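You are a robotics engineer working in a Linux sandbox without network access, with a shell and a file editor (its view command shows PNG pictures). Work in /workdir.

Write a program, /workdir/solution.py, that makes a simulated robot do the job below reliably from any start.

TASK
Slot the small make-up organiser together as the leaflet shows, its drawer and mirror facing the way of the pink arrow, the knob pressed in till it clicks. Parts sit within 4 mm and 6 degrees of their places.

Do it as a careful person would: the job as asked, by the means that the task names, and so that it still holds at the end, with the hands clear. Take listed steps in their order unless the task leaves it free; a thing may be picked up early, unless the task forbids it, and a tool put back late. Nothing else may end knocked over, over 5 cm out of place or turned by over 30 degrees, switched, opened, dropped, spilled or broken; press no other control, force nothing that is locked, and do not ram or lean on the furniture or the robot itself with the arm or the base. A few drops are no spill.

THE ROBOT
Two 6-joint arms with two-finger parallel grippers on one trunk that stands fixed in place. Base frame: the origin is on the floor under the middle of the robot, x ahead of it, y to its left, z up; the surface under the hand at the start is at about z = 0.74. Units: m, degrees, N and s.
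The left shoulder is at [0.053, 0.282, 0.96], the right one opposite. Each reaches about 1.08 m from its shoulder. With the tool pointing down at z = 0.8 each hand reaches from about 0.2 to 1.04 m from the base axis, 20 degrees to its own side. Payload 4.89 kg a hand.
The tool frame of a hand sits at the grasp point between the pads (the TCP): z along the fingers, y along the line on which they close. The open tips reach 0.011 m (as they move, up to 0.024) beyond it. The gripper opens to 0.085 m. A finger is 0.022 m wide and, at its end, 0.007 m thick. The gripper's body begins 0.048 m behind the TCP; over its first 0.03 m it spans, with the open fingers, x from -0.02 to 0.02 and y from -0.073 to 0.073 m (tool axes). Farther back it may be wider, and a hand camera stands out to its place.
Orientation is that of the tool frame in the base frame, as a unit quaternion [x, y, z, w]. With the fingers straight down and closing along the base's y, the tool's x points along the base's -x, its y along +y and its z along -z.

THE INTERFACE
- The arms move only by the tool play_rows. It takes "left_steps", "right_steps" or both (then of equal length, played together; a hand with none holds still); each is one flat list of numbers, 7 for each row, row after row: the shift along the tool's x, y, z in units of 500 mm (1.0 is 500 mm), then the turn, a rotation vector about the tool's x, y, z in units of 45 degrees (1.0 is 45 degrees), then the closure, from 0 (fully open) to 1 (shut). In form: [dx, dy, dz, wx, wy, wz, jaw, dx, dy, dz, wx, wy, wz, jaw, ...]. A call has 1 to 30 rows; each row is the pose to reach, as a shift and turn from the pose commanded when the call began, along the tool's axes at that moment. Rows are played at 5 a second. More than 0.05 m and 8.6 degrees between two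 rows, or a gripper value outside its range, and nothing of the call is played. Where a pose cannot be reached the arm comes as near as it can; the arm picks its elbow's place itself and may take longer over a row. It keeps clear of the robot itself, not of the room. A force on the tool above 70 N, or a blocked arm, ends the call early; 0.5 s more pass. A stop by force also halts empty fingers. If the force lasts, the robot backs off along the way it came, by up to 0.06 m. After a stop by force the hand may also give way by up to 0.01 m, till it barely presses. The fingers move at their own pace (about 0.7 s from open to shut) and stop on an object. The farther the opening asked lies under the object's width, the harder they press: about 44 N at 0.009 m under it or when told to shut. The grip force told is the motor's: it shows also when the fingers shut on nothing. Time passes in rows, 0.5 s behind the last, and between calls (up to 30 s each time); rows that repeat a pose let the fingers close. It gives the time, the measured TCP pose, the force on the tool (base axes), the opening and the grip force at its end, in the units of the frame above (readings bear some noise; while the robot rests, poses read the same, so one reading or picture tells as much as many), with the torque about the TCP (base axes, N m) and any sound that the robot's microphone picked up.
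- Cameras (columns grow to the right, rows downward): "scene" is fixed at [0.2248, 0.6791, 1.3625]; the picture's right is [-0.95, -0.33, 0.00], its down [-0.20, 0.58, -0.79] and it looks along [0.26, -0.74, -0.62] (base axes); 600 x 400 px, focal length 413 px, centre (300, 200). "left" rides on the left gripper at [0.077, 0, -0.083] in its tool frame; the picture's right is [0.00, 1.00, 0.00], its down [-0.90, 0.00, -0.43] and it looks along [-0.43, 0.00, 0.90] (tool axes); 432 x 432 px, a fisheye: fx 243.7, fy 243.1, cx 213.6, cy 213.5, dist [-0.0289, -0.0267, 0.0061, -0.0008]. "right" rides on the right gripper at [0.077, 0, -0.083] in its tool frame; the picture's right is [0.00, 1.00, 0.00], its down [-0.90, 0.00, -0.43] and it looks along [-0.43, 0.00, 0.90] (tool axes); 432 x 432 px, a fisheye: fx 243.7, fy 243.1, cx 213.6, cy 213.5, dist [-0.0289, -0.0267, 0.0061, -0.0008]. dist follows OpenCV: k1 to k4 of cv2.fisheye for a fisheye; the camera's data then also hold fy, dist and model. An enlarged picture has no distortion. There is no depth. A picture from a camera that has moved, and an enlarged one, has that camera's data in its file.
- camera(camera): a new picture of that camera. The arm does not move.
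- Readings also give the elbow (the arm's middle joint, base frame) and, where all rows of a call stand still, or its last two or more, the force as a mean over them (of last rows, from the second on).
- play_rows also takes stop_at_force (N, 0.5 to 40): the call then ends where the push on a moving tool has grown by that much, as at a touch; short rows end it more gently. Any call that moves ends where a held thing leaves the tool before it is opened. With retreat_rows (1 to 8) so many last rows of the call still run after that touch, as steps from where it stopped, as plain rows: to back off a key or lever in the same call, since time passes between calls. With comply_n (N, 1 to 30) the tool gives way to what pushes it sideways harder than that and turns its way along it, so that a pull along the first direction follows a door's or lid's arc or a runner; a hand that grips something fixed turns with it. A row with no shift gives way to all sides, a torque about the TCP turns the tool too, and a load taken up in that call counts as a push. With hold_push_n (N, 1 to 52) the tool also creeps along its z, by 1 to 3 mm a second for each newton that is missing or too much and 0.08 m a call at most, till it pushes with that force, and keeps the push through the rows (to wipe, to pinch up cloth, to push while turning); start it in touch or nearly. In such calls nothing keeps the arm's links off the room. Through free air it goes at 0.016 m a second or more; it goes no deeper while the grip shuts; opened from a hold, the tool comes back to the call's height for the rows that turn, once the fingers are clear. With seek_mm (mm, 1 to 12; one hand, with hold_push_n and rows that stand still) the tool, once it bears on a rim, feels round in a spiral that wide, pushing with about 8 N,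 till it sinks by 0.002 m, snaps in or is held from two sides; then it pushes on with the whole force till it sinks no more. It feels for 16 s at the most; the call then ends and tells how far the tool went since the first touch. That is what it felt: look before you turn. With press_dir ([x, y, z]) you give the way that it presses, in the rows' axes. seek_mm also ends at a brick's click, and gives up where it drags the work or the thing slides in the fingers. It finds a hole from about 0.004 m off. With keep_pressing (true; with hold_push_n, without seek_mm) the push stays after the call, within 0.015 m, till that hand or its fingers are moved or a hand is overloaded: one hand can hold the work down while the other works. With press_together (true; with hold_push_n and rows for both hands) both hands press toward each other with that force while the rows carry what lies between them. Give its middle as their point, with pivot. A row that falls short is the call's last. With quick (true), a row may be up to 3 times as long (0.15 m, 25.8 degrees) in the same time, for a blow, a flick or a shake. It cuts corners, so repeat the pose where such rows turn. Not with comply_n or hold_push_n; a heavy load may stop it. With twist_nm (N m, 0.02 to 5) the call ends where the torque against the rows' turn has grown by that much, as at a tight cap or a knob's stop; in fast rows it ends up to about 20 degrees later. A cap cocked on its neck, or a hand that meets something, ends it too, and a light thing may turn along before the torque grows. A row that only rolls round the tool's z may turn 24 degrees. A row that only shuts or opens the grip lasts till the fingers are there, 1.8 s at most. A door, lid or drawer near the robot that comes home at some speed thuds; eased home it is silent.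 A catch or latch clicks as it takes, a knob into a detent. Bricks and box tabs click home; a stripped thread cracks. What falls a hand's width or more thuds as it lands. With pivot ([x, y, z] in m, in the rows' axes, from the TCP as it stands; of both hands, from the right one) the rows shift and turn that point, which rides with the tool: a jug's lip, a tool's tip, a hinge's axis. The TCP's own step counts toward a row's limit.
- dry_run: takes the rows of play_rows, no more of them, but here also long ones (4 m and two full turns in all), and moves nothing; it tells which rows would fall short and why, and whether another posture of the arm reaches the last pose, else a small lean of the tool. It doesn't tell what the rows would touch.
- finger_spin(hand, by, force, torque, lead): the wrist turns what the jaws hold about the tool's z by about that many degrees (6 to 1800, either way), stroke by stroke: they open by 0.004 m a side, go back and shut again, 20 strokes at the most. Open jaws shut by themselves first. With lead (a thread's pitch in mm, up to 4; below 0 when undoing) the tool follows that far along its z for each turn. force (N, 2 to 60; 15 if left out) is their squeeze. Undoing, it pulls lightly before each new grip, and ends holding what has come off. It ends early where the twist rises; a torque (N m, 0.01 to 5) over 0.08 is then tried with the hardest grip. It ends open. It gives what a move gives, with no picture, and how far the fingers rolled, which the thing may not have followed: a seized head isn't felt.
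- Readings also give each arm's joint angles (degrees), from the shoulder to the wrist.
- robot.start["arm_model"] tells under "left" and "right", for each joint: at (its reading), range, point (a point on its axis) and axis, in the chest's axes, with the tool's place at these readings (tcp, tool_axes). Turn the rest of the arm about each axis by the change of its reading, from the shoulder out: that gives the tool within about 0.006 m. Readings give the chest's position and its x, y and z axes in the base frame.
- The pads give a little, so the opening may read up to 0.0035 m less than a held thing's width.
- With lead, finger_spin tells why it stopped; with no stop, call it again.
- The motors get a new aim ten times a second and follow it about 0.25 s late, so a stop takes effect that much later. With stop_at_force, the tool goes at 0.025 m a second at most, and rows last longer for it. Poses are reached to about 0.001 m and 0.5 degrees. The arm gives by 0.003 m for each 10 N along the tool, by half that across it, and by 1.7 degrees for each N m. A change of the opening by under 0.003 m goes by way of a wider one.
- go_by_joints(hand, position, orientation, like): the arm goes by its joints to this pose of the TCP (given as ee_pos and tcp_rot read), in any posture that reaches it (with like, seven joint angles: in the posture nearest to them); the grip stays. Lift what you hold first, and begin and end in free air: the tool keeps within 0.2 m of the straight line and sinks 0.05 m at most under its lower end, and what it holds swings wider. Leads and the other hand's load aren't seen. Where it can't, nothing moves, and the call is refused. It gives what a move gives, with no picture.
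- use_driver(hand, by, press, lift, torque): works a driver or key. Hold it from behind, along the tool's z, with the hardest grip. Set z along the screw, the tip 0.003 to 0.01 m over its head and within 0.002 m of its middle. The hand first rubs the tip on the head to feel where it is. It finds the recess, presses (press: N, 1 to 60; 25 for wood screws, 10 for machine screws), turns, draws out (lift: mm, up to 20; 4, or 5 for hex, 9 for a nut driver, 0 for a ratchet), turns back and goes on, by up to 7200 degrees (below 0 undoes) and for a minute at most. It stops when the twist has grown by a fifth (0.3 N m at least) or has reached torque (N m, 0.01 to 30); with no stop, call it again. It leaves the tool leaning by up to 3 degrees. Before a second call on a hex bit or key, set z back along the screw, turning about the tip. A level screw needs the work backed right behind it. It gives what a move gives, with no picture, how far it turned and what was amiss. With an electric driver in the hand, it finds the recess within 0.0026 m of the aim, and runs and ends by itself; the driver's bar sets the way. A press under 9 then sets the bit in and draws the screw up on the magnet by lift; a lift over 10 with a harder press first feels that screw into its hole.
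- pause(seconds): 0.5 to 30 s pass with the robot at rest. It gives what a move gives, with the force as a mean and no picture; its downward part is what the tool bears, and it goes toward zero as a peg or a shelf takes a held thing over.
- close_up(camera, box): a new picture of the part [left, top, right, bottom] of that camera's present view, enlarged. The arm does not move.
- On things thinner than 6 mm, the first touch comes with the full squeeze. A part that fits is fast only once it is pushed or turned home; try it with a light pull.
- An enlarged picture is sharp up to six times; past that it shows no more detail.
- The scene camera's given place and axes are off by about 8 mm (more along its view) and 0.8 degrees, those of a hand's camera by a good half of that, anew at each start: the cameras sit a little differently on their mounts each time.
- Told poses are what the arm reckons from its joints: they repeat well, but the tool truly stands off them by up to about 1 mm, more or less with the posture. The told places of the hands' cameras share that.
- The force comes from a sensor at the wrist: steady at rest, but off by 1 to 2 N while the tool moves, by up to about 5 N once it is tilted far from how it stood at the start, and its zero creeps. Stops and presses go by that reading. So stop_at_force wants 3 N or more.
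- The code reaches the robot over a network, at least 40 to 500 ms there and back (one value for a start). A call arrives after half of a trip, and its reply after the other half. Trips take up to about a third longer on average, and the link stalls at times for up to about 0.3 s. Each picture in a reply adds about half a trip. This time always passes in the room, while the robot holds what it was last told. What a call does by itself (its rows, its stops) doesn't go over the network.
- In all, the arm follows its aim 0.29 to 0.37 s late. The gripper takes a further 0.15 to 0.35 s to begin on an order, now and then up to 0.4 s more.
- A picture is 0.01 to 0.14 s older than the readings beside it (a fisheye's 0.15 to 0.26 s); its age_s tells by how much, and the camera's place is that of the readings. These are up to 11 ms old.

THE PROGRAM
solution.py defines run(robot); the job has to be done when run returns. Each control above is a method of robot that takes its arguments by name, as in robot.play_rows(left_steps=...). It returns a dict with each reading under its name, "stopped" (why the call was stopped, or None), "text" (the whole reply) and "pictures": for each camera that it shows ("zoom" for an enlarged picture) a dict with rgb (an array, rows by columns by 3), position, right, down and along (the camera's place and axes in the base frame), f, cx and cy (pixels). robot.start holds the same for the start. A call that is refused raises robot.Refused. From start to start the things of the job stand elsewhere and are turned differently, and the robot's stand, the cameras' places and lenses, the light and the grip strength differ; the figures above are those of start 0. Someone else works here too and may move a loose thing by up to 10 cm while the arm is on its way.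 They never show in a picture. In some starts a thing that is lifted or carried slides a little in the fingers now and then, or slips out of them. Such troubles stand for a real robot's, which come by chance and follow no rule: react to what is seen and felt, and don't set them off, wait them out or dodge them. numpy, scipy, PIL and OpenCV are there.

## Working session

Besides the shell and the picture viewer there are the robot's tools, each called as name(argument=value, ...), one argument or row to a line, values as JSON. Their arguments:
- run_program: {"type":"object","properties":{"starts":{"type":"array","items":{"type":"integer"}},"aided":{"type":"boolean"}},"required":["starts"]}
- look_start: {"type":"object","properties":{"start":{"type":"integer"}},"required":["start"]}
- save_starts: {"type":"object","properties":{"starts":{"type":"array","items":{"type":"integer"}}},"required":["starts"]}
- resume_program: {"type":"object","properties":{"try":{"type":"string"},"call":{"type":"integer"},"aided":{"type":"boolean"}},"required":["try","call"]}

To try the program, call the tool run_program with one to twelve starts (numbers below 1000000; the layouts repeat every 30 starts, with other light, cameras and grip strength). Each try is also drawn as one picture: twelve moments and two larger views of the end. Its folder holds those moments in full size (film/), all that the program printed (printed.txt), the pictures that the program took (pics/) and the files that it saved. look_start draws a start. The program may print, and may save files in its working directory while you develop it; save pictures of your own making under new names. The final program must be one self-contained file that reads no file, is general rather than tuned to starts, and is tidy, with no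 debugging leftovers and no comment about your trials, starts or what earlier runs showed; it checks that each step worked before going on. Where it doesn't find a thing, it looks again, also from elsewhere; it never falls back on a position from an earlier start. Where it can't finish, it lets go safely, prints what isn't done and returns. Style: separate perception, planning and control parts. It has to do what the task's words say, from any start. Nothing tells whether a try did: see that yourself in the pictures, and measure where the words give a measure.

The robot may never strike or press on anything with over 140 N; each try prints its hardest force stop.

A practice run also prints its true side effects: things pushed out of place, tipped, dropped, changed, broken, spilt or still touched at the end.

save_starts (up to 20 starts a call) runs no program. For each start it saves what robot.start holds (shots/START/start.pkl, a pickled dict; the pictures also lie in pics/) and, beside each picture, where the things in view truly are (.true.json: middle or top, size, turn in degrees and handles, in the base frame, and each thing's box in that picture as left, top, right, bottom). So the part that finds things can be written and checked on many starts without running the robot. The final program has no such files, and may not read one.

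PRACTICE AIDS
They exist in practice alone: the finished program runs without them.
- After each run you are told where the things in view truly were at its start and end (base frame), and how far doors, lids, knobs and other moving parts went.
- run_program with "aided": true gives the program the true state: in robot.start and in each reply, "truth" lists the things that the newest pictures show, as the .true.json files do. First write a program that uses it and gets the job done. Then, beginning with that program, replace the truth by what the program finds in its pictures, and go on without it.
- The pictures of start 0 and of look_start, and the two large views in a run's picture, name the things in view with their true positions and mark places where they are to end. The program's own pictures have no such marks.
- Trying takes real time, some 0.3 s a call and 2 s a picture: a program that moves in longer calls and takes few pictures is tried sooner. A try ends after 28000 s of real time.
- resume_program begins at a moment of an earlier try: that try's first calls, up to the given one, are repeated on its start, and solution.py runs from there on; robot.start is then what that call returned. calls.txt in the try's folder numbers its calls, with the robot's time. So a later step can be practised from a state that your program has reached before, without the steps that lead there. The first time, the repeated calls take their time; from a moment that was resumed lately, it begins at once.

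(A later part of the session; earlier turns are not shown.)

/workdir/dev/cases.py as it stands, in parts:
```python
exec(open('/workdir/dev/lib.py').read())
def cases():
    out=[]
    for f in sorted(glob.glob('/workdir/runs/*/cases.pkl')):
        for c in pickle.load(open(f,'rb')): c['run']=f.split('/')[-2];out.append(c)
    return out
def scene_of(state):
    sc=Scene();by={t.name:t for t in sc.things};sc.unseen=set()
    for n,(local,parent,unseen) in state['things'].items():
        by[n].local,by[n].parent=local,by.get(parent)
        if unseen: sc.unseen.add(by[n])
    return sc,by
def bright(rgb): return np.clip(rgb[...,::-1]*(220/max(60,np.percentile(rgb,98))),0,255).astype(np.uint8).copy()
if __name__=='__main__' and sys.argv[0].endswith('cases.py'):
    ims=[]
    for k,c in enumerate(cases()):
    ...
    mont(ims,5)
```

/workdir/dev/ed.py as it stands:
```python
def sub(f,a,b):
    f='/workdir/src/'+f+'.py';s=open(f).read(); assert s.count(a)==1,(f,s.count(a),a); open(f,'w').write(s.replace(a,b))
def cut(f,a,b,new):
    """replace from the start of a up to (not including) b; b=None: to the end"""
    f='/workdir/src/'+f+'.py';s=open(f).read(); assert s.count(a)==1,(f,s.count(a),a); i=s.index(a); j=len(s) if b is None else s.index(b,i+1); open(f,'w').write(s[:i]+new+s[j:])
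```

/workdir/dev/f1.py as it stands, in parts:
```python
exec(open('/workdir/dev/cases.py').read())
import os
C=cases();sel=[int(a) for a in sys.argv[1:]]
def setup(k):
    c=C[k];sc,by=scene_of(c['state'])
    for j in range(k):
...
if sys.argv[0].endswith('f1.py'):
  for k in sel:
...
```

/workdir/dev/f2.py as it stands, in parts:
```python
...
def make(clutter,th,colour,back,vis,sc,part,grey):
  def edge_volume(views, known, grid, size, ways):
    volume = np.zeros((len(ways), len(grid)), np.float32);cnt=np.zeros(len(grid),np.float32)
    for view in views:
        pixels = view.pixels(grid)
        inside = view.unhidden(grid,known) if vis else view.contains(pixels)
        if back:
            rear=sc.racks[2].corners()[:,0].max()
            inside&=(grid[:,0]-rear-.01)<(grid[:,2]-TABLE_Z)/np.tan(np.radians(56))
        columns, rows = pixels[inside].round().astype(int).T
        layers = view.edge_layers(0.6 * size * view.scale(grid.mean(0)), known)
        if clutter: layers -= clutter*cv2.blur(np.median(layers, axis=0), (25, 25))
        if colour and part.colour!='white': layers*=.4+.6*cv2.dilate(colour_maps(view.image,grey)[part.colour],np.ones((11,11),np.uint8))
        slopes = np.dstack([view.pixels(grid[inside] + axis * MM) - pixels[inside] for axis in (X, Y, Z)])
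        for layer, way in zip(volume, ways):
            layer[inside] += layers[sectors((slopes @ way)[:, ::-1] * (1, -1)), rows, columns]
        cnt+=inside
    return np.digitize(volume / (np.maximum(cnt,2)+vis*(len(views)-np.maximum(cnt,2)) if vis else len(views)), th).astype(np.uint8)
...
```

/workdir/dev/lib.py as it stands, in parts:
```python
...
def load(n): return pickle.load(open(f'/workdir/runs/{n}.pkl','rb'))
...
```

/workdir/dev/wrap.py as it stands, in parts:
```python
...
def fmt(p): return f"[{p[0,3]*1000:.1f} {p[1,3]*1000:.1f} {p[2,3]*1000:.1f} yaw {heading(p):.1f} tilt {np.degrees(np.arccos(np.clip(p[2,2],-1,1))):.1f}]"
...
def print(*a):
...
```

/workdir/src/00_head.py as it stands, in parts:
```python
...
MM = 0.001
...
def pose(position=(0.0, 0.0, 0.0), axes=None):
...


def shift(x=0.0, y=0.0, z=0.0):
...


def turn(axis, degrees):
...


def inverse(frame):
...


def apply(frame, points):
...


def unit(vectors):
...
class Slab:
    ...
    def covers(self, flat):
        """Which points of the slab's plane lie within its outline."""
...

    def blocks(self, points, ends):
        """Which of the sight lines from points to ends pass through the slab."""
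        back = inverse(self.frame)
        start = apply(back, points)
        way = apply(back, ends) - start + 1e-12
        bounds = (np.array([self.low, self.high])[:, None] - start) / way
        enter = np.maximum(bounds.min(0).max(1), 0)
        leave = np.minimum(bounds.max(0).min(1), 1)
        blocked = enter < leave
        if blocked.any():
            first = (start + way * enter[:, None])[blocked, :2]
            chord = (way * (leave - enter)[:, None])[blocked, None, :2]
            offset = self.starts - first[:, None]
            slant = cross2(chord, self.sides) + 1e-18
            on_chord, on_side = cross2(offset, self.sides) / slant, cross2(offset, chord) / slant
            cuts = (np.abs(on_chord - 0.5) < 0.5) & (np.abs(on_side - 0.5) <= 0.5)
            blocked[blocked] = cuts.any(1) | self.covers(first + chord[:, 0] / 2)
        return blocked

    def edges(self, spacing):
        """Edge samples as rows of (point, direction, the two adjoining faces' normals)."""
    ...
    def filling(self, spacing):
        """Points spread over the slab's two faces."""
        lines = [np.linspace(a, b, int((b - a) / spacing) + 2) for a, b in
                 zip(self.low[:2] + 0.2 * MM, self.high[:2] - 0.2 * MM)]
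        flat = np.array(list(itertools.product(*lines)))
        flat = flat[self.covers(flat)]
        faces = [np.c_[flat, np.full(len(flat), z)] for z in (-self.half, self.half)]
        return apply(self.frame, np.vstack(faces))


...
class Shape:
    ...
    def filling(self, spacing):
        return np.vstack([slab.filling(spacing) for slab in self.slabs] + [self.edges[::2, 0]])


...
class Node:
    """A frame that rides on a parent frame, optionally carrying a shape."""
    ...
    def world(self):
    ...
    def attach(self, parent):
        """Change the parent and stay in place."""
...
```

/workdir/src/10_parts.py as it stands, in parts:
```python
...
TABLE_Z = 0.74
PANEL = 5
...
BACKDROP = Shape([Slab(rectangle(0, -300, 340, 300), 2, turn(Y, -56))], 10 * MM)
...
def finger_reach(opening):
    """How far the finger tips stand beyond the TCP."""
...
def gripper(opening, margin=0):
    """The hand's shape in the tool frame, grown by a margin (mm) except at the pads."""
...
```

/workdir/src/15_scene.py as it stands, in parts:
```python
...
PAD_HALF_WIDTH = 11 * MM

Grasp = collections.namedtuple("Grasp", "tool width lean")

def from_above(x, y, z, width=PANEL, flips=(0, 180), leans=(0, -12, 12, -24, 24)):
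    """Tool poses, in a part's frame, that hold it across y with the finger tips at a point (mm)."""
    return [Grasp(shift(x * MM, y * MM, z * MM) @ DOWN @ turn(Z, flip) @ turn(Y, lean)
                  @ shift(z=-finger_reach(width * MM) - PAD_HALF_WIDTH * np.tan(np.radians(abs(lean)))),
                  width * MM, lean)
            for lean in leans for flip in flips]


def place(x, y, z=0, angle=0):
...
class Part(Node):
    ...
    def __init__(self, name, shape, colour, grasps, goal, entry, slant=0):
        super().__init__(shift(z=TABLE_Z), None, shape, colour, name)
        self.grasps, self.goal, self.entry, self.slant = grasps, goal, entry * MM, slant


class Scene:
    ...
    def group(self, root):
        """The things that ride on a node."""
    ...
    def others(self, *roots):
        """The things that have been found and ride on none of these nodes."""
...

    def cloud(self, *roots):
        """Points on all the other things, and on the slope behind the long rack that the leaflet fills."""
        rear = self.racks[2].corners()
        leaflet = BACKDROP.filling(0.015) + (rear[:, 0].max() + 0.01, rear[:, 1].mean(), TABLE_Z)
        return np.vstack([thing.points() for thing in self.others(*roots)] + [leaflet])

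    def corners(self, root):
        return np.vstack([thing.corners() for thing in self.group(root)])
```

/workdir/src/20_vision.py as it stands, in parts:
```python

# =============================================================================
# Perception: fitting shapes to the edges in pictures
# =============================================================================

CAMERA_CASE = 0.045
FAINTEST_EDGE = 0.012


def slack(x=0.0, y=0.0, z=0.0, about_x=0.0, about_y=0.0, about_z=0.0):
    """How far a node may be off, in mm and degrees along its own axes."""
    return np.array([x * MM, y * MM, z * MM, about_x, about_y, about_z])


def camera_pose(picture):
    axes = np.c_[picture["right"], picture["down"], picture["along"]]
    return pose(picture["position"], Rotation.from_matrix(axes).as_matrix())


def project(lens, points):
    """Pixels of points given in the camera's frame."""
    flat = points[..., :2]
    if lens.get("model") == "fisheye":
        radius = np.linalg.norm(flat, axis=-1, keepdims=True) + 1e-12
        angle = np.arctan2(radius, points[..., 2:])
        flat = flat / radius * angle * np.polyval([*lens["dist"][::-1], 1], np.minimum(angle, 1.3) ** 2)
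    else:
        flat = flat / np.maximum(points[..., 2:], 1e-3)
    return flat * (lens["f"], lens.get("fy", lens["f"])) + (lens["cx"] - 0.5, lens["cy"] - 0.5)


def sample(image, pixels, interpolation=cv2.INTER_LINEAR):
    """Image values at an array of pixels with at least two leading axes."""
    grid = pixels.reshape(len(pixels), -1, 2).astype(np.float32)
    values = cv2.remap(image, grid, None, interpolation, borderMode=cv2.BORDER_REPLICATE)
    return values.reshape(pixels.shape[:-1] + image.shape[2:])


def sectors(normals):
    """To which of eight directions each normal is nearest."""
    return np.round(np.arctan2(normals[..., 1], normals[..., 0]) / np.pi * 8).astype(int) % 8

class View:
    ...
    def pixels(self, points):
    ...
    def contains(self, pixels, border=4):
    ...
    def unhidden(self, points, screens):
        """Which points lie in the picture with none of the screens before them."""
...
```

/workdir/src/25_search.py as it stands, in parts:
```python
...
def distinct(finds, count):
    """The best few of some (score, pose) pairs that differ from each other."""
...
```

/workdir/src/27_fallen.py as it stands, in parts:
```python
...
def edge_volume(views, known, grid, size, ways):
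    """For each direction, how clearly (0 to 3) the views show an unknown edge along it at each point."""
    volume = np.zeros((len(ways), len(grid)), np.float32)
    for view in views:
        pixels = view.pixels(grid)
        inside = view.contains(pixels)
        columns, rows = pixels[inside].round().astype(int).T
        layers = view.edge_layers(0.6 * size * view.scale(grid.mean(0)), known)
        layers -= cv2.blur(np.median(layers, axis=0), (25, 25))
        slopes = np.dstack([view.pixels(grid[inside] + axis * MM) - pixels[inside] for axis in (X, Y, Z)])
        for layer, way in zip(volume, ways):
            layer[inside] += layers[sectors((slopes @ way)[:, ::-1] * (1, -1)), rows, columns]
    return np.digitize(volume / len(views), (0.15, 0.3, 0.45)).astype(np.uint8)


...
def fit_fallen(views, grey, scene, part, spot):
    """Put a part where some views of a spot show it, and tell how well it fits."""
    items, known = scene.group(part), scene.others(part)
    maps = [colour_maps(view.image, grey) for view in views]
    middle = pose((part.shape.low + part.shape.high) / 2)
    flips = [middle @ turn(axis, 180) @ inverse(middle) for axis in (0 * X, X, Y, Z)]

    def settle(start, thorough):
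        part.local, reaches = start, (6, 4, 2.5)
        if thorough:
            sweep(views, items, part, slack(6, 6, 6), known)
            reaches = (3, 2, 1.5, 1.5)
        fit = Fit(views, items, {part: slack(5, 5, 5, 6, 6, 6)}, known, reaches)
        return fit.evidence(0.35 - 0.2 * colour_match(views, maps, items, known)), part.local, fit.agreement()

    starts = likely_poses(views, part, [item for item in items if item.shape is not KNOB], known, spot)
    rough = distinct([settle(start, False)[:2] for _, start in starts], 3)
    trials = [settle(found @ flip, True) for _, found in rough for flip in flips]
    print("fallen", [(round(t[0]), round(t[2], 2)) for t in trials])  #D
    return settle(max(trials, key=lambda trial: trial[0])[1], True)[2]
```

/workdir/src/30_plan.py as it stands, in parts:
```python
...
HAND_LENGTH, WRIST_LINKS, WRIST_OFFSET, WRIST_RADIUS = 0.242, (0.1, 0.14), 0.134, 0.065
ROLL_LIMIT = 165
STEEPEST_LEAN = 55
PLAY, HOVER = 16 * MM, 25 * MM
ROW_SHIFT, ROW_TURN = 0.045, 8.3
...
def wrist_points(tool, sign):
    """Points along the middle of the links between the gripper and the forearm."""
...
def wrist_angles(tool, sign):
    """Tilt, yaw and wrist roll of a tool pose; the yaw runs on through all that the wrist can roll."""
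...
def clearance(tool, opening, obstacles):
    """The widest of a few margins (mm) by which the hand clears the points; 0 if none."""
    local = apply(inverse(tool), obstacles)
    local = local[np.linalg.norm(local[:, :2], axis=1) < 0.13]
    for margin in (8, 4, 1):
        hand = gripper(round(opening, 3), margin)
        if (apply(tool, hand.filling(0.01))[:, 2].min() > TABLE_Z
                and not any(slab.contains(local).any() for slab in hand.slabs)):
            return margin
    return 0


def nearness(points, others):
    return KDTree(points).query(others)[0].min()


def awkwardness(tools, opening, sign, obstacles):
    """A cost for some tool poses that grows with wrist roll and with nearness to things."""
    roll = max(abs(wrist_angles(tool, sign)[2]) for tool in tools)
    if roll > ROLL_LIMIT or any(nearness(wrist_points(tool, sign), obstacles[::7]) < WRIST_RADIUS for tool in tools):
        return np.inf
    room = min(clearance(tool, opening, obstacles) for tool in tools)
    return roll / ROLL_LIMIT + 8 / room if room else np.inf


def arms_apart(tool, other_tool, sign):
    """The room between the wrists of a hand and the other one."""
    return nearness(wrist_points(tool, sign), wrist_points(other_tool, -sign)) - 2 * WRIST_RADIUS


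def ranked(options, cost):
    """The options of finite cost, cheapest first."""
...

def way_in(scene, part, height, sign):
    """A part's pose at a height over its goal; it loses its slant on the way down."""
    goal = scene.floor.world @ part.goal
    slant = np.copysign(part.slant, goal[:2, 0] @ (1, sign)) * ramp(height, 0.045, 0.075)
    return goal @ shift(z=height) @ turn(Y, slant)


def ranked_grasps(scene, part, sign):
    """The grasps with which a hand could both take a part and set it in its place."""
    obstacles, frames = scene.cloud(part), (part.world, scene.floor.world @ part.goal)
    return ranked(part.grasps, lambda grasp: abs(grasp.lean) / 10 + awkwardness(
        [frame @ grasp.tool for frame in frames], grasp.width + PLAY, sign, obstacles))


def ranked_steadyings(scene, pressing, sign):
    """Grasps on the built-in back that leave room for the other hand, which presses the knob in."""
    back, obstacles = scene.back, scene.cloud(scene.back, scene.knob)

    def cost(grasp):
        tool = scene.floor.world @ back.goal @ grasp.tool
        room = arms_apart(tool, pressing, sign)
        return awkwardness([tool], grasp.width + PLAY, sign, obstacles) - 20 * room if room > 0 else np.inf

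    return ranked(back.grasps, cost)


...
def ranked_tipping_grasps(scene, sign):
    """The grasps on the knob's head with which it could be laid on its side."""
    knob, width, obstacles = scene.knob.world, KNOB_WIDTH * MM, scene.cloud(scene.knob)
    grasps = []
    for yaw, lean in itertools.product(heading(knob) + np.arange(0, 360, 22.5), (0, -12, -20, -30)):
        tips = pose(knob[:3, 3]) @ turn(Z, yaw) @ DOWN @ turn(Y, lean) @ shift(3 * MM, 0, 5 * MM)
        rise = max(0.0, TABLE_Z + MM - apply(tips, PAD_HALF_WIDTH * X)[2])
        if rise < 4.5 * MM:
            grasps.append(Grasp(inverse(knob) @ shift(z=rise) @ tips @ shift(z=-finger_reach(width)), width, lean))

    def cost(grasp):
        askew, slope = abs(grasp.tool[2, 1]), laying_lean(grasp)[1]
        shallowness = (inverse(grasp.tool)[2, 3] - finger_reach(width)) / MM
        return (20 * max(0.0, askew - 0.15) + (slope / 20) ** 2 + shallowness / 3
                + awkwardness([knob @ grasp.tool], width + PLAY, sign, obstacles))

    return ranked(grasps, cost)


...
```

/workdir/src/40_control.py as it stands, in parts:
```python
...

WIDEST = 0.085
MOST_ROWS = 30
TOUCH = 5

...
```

```bash
cd /workdir && cp -r src src_v2 && python3 - <<'EOF'
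exec(open('dev/ed.py').read())
# geometry: fill the side faces too
cut('00_head','''        """Points spread over the slab's two faces."""''','def block','''        """Points spread over the slab's surface."""
        xs, ys, zs = [np.linspace(a, b, int((b - a) / spacing + 1.5) + (b - a < spacing / 2))
                      for a, b in zip(self.low, self.high)]
        flat = np.array(list(itertools.product(xs, ys)))
        rim = np.vstack([np.linspace(start, start + side, int(np.hypot(*side) / spacing) + 1, endpoint=False)
                         for start, side in zip(self.starts, self.sides)])
        layers = [(rim, z) for z in zs] + [(flat[self.covers(flat)], z) for z in zs[[0, -1]]]
        return apply(self.frame, np.vstack([np.c_[layer, np.full(len(layer), z)] for layer, z in layers]))


'''.replace('int((b - a) / spacing + 1.5) + (b - a < spacing / 2))\n                      for','max(2, round((b - a) / spacing) + 1)) for'))
sub('00_head',' for slab in self.slabs] + [self.edges[::2, 0]])',' for slab in self.slabs])')
# scene
sub('15_scene','"tool width lean"','"tool width flaw"')
sub('15_scene','width * MM, lean)','width * MM, abs(lean) / 10)')
sub('15_scene','goal, entry * MM, slant\n','goal, entry * MM, slant\n        self.fallen = False\n')
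cut('15_scene','    def cloud(','    def corners','''    def leaflet(self):
        """The slope behind the long rack that the leaflet fills."""
        rear = self.racks[2].corners()
        return Node(shift(rear[:, 0].max() + 0.01, rear[:, 1].mean(), TABLE_Z), None, BACKDROP)

    def cloud(self, *roots):
        """Points on the leaflet and on all things but these."""
        return np.vstack([thing.points() for thing in self.others(*roots)] + [self.leaflet().points(0.015)])

    def mark_fallen(self, part):
        part.attach(None)
        part.fallen = True
        self.unseen.update(self.group(part))

''')
# finder
sub('27_fallen','''    volume = np.zeros((len(ways), len(grid)), np.float32)
''','''    volume, sightings = np.zeros((len(ways), len(grid)), np.float32), 0
''')
sub('27_fallen','''        pixels = view.pixels(grid)
        inside = view.contains(pixels)
''','''        pixels, inside = view.pixels(grid), view.unhidden(grid, known)
        sightings += inside
''')
sub('27_fallen','layers -= cv2','layers -= 0.5 * cv2')
sub('27_fallen','volume / len(views), (0.15, 0.3, 0.45)','volume / (0.7 * np.maximum(sightings, 2) + 0.3 * len(views)), (0.25, 0.42, 0.58)')
sub('27_fallen','scene.group(part), scene.others(part)','scene.group(part), [*scene.others(part), scene.leaflet()]')
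sub('27_fallen','''    rough = distinct([settle(start, False)[:2] for _, start in starts], 3)''','''    starts.append((0, scene.floor.world @ part.goal))
    rough = distinct([settle(start, False)[:2] for _, start in starts], 3)''')
sub('27_fallen','''    return settle(max(trials, key=lambda trial: trial[0])[1], True)[2]''','''    evidence, _, agreement = settle(max(trials, key=lambda trial: trial[0])[1], True)
    print("   ->", round(evidence), round(agreement, 2), fmt(part.world))  #D
    return evidence > 25 * len(views) and agreement > 0.5''')
sub('27_fallen','"""Put a part where some views of a spot show it, and tell how well it fits."""','"""Put a part where some views of a spot show it; False if they do not."""')
# planning
cut('30_plan','def ranked_grasps','def ranked_steadyings','''def ranked_grasps(scene, part, grasps, frames, sign):
    """Those of some grasps with which a hand could hold a part in each of some poses."""
    obstacles = scene.cloud(part)
    return ranked(grasps, lambda grasp: grasp.flaw + awkwardness(
        [frame @ grasp.tool for frame in frames], grasp.width + PLAY, sign, obstacles))


''')
sub('30_plan','shift(z=-finger_reach(width)), width, lean))','shift(z=-finger_reach(width)), width, 0))')
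sub('30_plan','PLAY, HOVER = 16 * MM','PLAY, HOVER = 12 * MM')
sub('30_plan','hand = gripper(round(opening, 3), margin)','hand = gripper(round(min(opening, WIDEST) + 3 * MM, 3), margin)')
sub('40_control','WIDEST = 0.085\n','')
sub('30_plan','ROLL_LIMIT = 165\n','WIDEST = 0.085\nROLL_LIMIT = 165\n')
sub('30_plan','''def way_in(''','''def backed_off(tool, distance):
    """A tool pose drawn back as steeply as it can be while the pads stay in their planes."""
    return pose(distance * unit(Z - tool[2, 1] * tool[:3, 1])) @ tool


def way_in(''')
open('src/32_regrasp.py','w').write('''

# =============================================================================
# Planning: picking a fallen part up, and passing it from hand to hand
# =============================================================================

def grasp_at(points, x, depth):
    """The grasp across y, on a body's points, with the pads at x and so deep in; None if it would not hold."""
    strip = points[np.abs(points[:, 0] - x) < PAD_HALF_WIDTH + 1.5 * MM]
    tip = strip[:, 2].min() + depth
    between = strip[strip[:, 2] < tip + 2 * MM]
    low, width = between[:, 1].min(), np.ptp(between[:, 1])
    patches = [between[np.abs(between[:, 1] - face) < 0.6 * MM, ::2] for face in (low, low + width)]
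    start, end = np.maximum(*[patch.min(0) for patch in patches]), np.minimum(*[patch.max(0) for patch in patches])
    short, long = np.sort(end - start) / MM
    if width > WIDEST - 5.5 * MM or long < 9 or short < (3 if width > 2 * PANEL * MM else 11):
        return None
    flaw = np.linalg.norm((start + end) / 2 - points.mean(0)[::2]) / 0.04 + 30 / long + 4 * MM / depth + 10 * width
    return Grasp(shift(x, low + width / 2, tip - finger_reach(width)), width, flaw)


@functools.lru_cache(None)
def all_grasps(scene, part):
    """A part's usual grasps, and grasps across each of its axes from all round it."""
    cloud = apply(inverse(part.world), np.vstack([item.points(1.5 * MM) for item in scene.group(part)]))
    grasps = list(part.grasps)
    for across, angle in itertools.product((pose(), turn(Z, 90), turn(X, 90)), range(0, 360, 30)):
        frame = across @ turn(Y, angle)
        points = apply(inverse(frame), cloud)
        for x, depth in itertools.product(np.arange(points[:, 0].min(), points[:, 0].max(), 8 * MM), (4, 12, 24)):
            grasp = grasp_at(points, x, depth * MM)
            if grasp:
                grasps += [grasp._replace(tool=frame @ grasp.tool @ turn(Z, flip)) for flip in (0, 180)]
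    return sorted(grasps, key=lambda grasp: grasp.flaw)


def ranked_placing_grasps(scene, part, sign):
    """The grasps with which a hand could set a part in its place."""
    grasps = [grasp for grasp in all_grasps(scene, part)
              if grasp.tool[2, 2] < -0.8 and abs(grasp.tool[1, 1]) > 0.9 and grasp.width < part.grasps[0].width + MM]
    return ranked_grasps(scene, part, grasps, [scene.floor.world @ part.goal], sign)


def ranked_pickings(scene, part):
    """The (side, grasp) pairs by which a fallen part can be picked up, those that need least passing on first."""
    obstacles = scene.cloud(part)
    placing = {(sign, id(grasp)) for sign in (1, -1) for grasp in ranked_placing_grasps(scene, part, sign)}

    def cost(option):
        sign, grasp = option
        tool = part.world @ grasp.tool
        lean = np.linalg.norm(wrist_angles(tool, sign)[0])
        if lean > STEEPEST_LEAN + 15:
            return np.inf
        passes = 0 if (sign, id(grasp)) in placing else 1 if abs(grasp.tool[2, 2]) < 0.2 else 1.5
        return 5 * passes + grasp.flaw + (lean / 40) ** 3 - sign * tool[1, 3] + awkwardness(
            [backed_off(tool, distance) for distance in (0, 0.02, 0.05)], grasp.width + PLAY, sign, obstacles)

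    return ranked(list(itertools.product((1, -1), all_grasps(scene, part))), cost)


def handovers(scene, part, held, sign):
    """Grasps for the other hand that bring a held part nearer to being placed, each with the part's pose for it."""
    sideways = [grasp for grasp in all_grasps(scene, part) if abs(grasp.tool[2, 2]) < 0.2]
    spot = shift(0.47, scene.floor.world[1, 3] / 2, 1.03)
    giver = apply(held.tool, gripper(round(held.width + PLAY / 2, 3)).filling(6 * MM))
    for grasp in ranked_placing_grasps(scene, part, -sign) + sideways:
        giving, taking = held.tool[:3, 2], grasp.tool[:3, 2]
        if not -0.55 < giving @ taking < 0.3:
            continue
        up, left = -unit(giving + taking), sign * unit(taking - giving)
        centred = inverse(pose((held.tool + grasp.tool)[:3, 3] / 2, np.c_[np.cross(left, up), left, up]))
        if clearance(spot @ centred @ grasp.tool, grasp.width + PLAY, apply(spot @ centred, giver)) < 8:
            continue
        for frame in (spot @ turn(Z, yaw) @ centred for yaw in (0, -25, 25)):
            if all(abs(wrist_angles(frame @ each.tool, side)[2]) < ROLL_LIMIT
                   for each, side in ((held, sign), (grasp, -sign))):
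                yield grasp, frame
''')
cut('30_plan','    roll = max(abs(wrist_angles','def arms_apart','''    roll, room = max(abs(wrist_angles(tool, sign)[2]) for tool in tools), 8
    for tool in tools:
        room = min(room, clearance(tool, opening, obstacles)) if roll < ROLL_LIMIT else 0
        if not room or nearness(wrist_points(tool, sign), obstacles[::23]) < WRIST_RADIUS:
            return np.inf
    return roll / ROLL_LIMIT + 8 / room


''')
cut('30_plan','''    for margin in (8, 4, 1):''','def nearness','''    widest = 0
    for margin in (1, 4, 8):
        hand = gripper(round(min(opening, WIDEST) + 3 * MM, 3), margin)
        if (apply(tool, hand.filling(0.01))[:, 2].min() < TABLE_Z
                or any(slab.contains(local).any() for slab in hand.slabs)):
            break
        widest = margin
    return widest


''')
EOF
cat > dev/f3.py <<'EOF'
import sys;args=sys.argv[1:];sys.argv=sys.argv[:1]
exec(open('/workdir/dev/f1.py').read())
GT=pickle.load(open('/workdir/dev/fallen_gt.pkl','rb'))
def d(g): return f"w{g.width*1e3:.0f} at {(apply(g.tool,finger_reach(g.width)*Z)*1e3).round().astype(int)} z{g.tool[:3,2].round(1)} f{g.flaw:.1f}"
def chain(sc,part,sg,g):
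    out=[]
    for _ in range(4):
        if any(g is e for e in ranked_placing_grasps(sc,part,sg)): return out
        g,f=next(handovers(sc,part,g,sg),(None,None));sg=-sg
        if g is None: return out+['NONE']
        out.append(d(g))
    return out+['LONG']
if sys.argv[0].endswith('f3.py'):
  for k in map(int,args):
    c,sc,part,views=setup(k);part.local=GT[k];t=time.time()
    for j in range(k):
        if C[j]['run']==c['run']: sc.unseen|=set(sc.group([p for p in sc.parts if p.name==C[j]['name']][0]))
    n=len(all_grasps(sc,part));t1=time.time()-t;P=ranked_pickings(sc,part);t2=time.time()-t
    if not P: print(k,part.name,n,'NO PICK');continue
    sg,g=P[0];T=part.world@g.tool
    print(k,part.name,n,len(P),sg,d(g),'lean %.0f'%np.linalg.norm(wrist_angles(T,sg)[0]),'clear',clearance(T,g.width+PLAY,sc.cloud(part)),chain(sc,part,sg,g),'%.0f %.0f %.0fs'%(t1,t2,time.time()-t),len(sc.cloud(part)),flush=True)
EOF
export OMP_NUM_THREADS=1 OPENBLAS_NUM_THREADS=1; timeout 500 python3 dev/f3.py 0 1 2 3 4 5 6 > /tmp/a.txt 2>&1 & timeout 500 python3 dev/f3.py 7 8 9 10 11 12 13 14; wait; cat /tmp/a.txt
```

```text
7 second tall wall 1162 686 1 w5 at [ 19   0 108] z[ 0.  0. -1.] f0.0 lean 0 clear 8 [] 0 54 57s 69197
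8 drawer 1846 384 -1 w41 at [ 15 -21  21] z[-1.  0. -0.] f2.9 lean 1 clear 8 ['w5 at [  0 -57  18] z[ 0.2  0.  -1. ] f1.2'] 1 28 28s 62796
9 first divider 916 408 1 w5 at [ 0  0 59] z[ 0.  0. -1.] f0.0 lean 37 clear 8 [] 0 37 39s 61351
10 first low side 908 34 1 w5 at [-3  0 67] z[ 0.5  0.  -0.9] f2.6 lean 30 clear 1 [] 0 14 18s 69611
11 back 1072 251 1 w5 at [-1  0 84] z[ 0.  0. -1.] f2.7 lean 52 clear 8 [] 1 38 44s 63929
12 second low side 908 48 1 w78 at [-1 -1 39] z[ 0. -1.  0.] f3.5 lean 7 clear 8 ['w5 at [-25   0  41] z[ 0.5  0.  -0.9] f2.3'] 0 9 18s 69611
13 mirror 518 252 -1 w5 at [ 0  0 36] z[ 0.  0. -1.] f0.0 lean 0 clear 8 [] 0 29 32s 68375
14 cover 934 82 -1 w15 at [ 0 -8  7] z[ 0.  0. -1.] f0.0 lean 7 clear 8 [] 0 4 4s 65528
0 second pocket front 696 46 -1 w5 at [-21   0  44] z[ 0.  0. -1.] f2.4 lean 0 clear 8 ['w5 at [-6  0 16] z[1. 0. 0.] f1.9', 'w5 at [ 0  0 27] z[ 0.  0. -1.] f0.0'] 0 8 12s 71165
1 back 1072 95 -1 w5 at [ 0  0 70] z[-0.2  0.  -1. ] f1.2 lean 59 clear 8 [] 0 22 27s 65483
2 cover 934 160 -1 w79 at [ 0  4 12] z[0. 0. 1.] f2.6 lean 7 clear 8 ['w5 at [-25 -23   3] z[ 0.9  0.5 -0. ] f2.5', 'w15 at [ 0 -8  7] z[ 0.  0. -1.] f0.0'] 0 8 8s 62636
3 mirror 518 4 -1 w56 at [-8  7 28] z[-0.9 -0.5  0. ] f3.2 lean 45 clear 1 ['w5 at [-24   0  43] z[ 0.5  0.  -0.9] f2.3'] 0 11 26s 70979
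4 first tall wall 1162 231 1 w5 at [-41   0  20] z[1. 0. 0.] f3.0 lean 33 clear 8 ['w5 at [ 19   0 108] z[ 0.  0. -1.] f0.0'] 0 32 41s 69197
5 first low side 908 65 1 w78 at [57  1 39] z[ 0.  1. -0.] f4.6 lean 15 clear 8 ['w5 at [-15   0  42] z[ 0.  0. -1.] f0.0'] 0 15 30s 66593
6 cover 934 129 1 w15 at [ 0 -8  7] z[ 0.  0. -1.] f0.0 lean 6 clear 8 [] 0 7 7s 63746
```

```bash
cd /workdir && ls && wc -l src/*.py && cat build.py && cat dev/ed.py
```

```text
build.py
dev
knob0.pkl
knob1.pkl
pics
runs
shots
solution.py
src
src_v1
src_v2
start0
tab.py
  290 src/00_head.py
  104 src/10_parts.py
   98 src/15_scene.py
  282 src/20_vision.py
  113 src/25_search.py
   63 src/26_knob.py
   89 src/27_fallen.py
   17 src/28_calibrate.py
  218 src/30_plan.py
   78 src/32_regrasp.py
  176 src/40_control.py
  189 src/45_lookout.py
  237 src/50_job.py
 1954 total
#!/usr/bin/env python3
"""build.py final | build.py dev MAIN.py [RUN CALL]"""
import sys,glob,re
src=''.join(open(f).read() for f in sorted(glob.glob('/workdir/src/*.py')))
if sys.argv[1]=='final':
    out=''.join(l for l in src.splitlines(True) if not l.rstrip().endswith('#D'))
else:
    res=None
    if len(sys.argv)>3: res=(int(sys.argv[4]),open(f'/workdir/runs/{sys.argv[3]}/state{sys.argv[4]}.pkl','rb').read())
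    out=src+open('/workdir/dev/wrap.py').read()+f'RESUME={res!r}\n'+open(sys.argv[2]).read()
compile(out,'solution.py','exec')
open('/workdir/solution.py','w').write(out);print(len(out.splitlines()),'lines')
def sub(f,a,b):
    f='/workdir/src/'+f+'.py';s=open(f).read(); assert s.count(a)==1,(f,s.count(a),a); open(f,'w').write(s.replace(a,b))
def cut(f,a,b,new):
    """replace from the start of a up to (not including) b; b=None: to the end"""
    f='/workdir/src/'+f+'.py';s=open(f).read(); assert s.count(a)==1,(f,s.count(a),a); i=s.index(a); j=len(s) if b is None else s.index(b,i+1); open(f,'w').write(s[:i]+new+s[j:])
```

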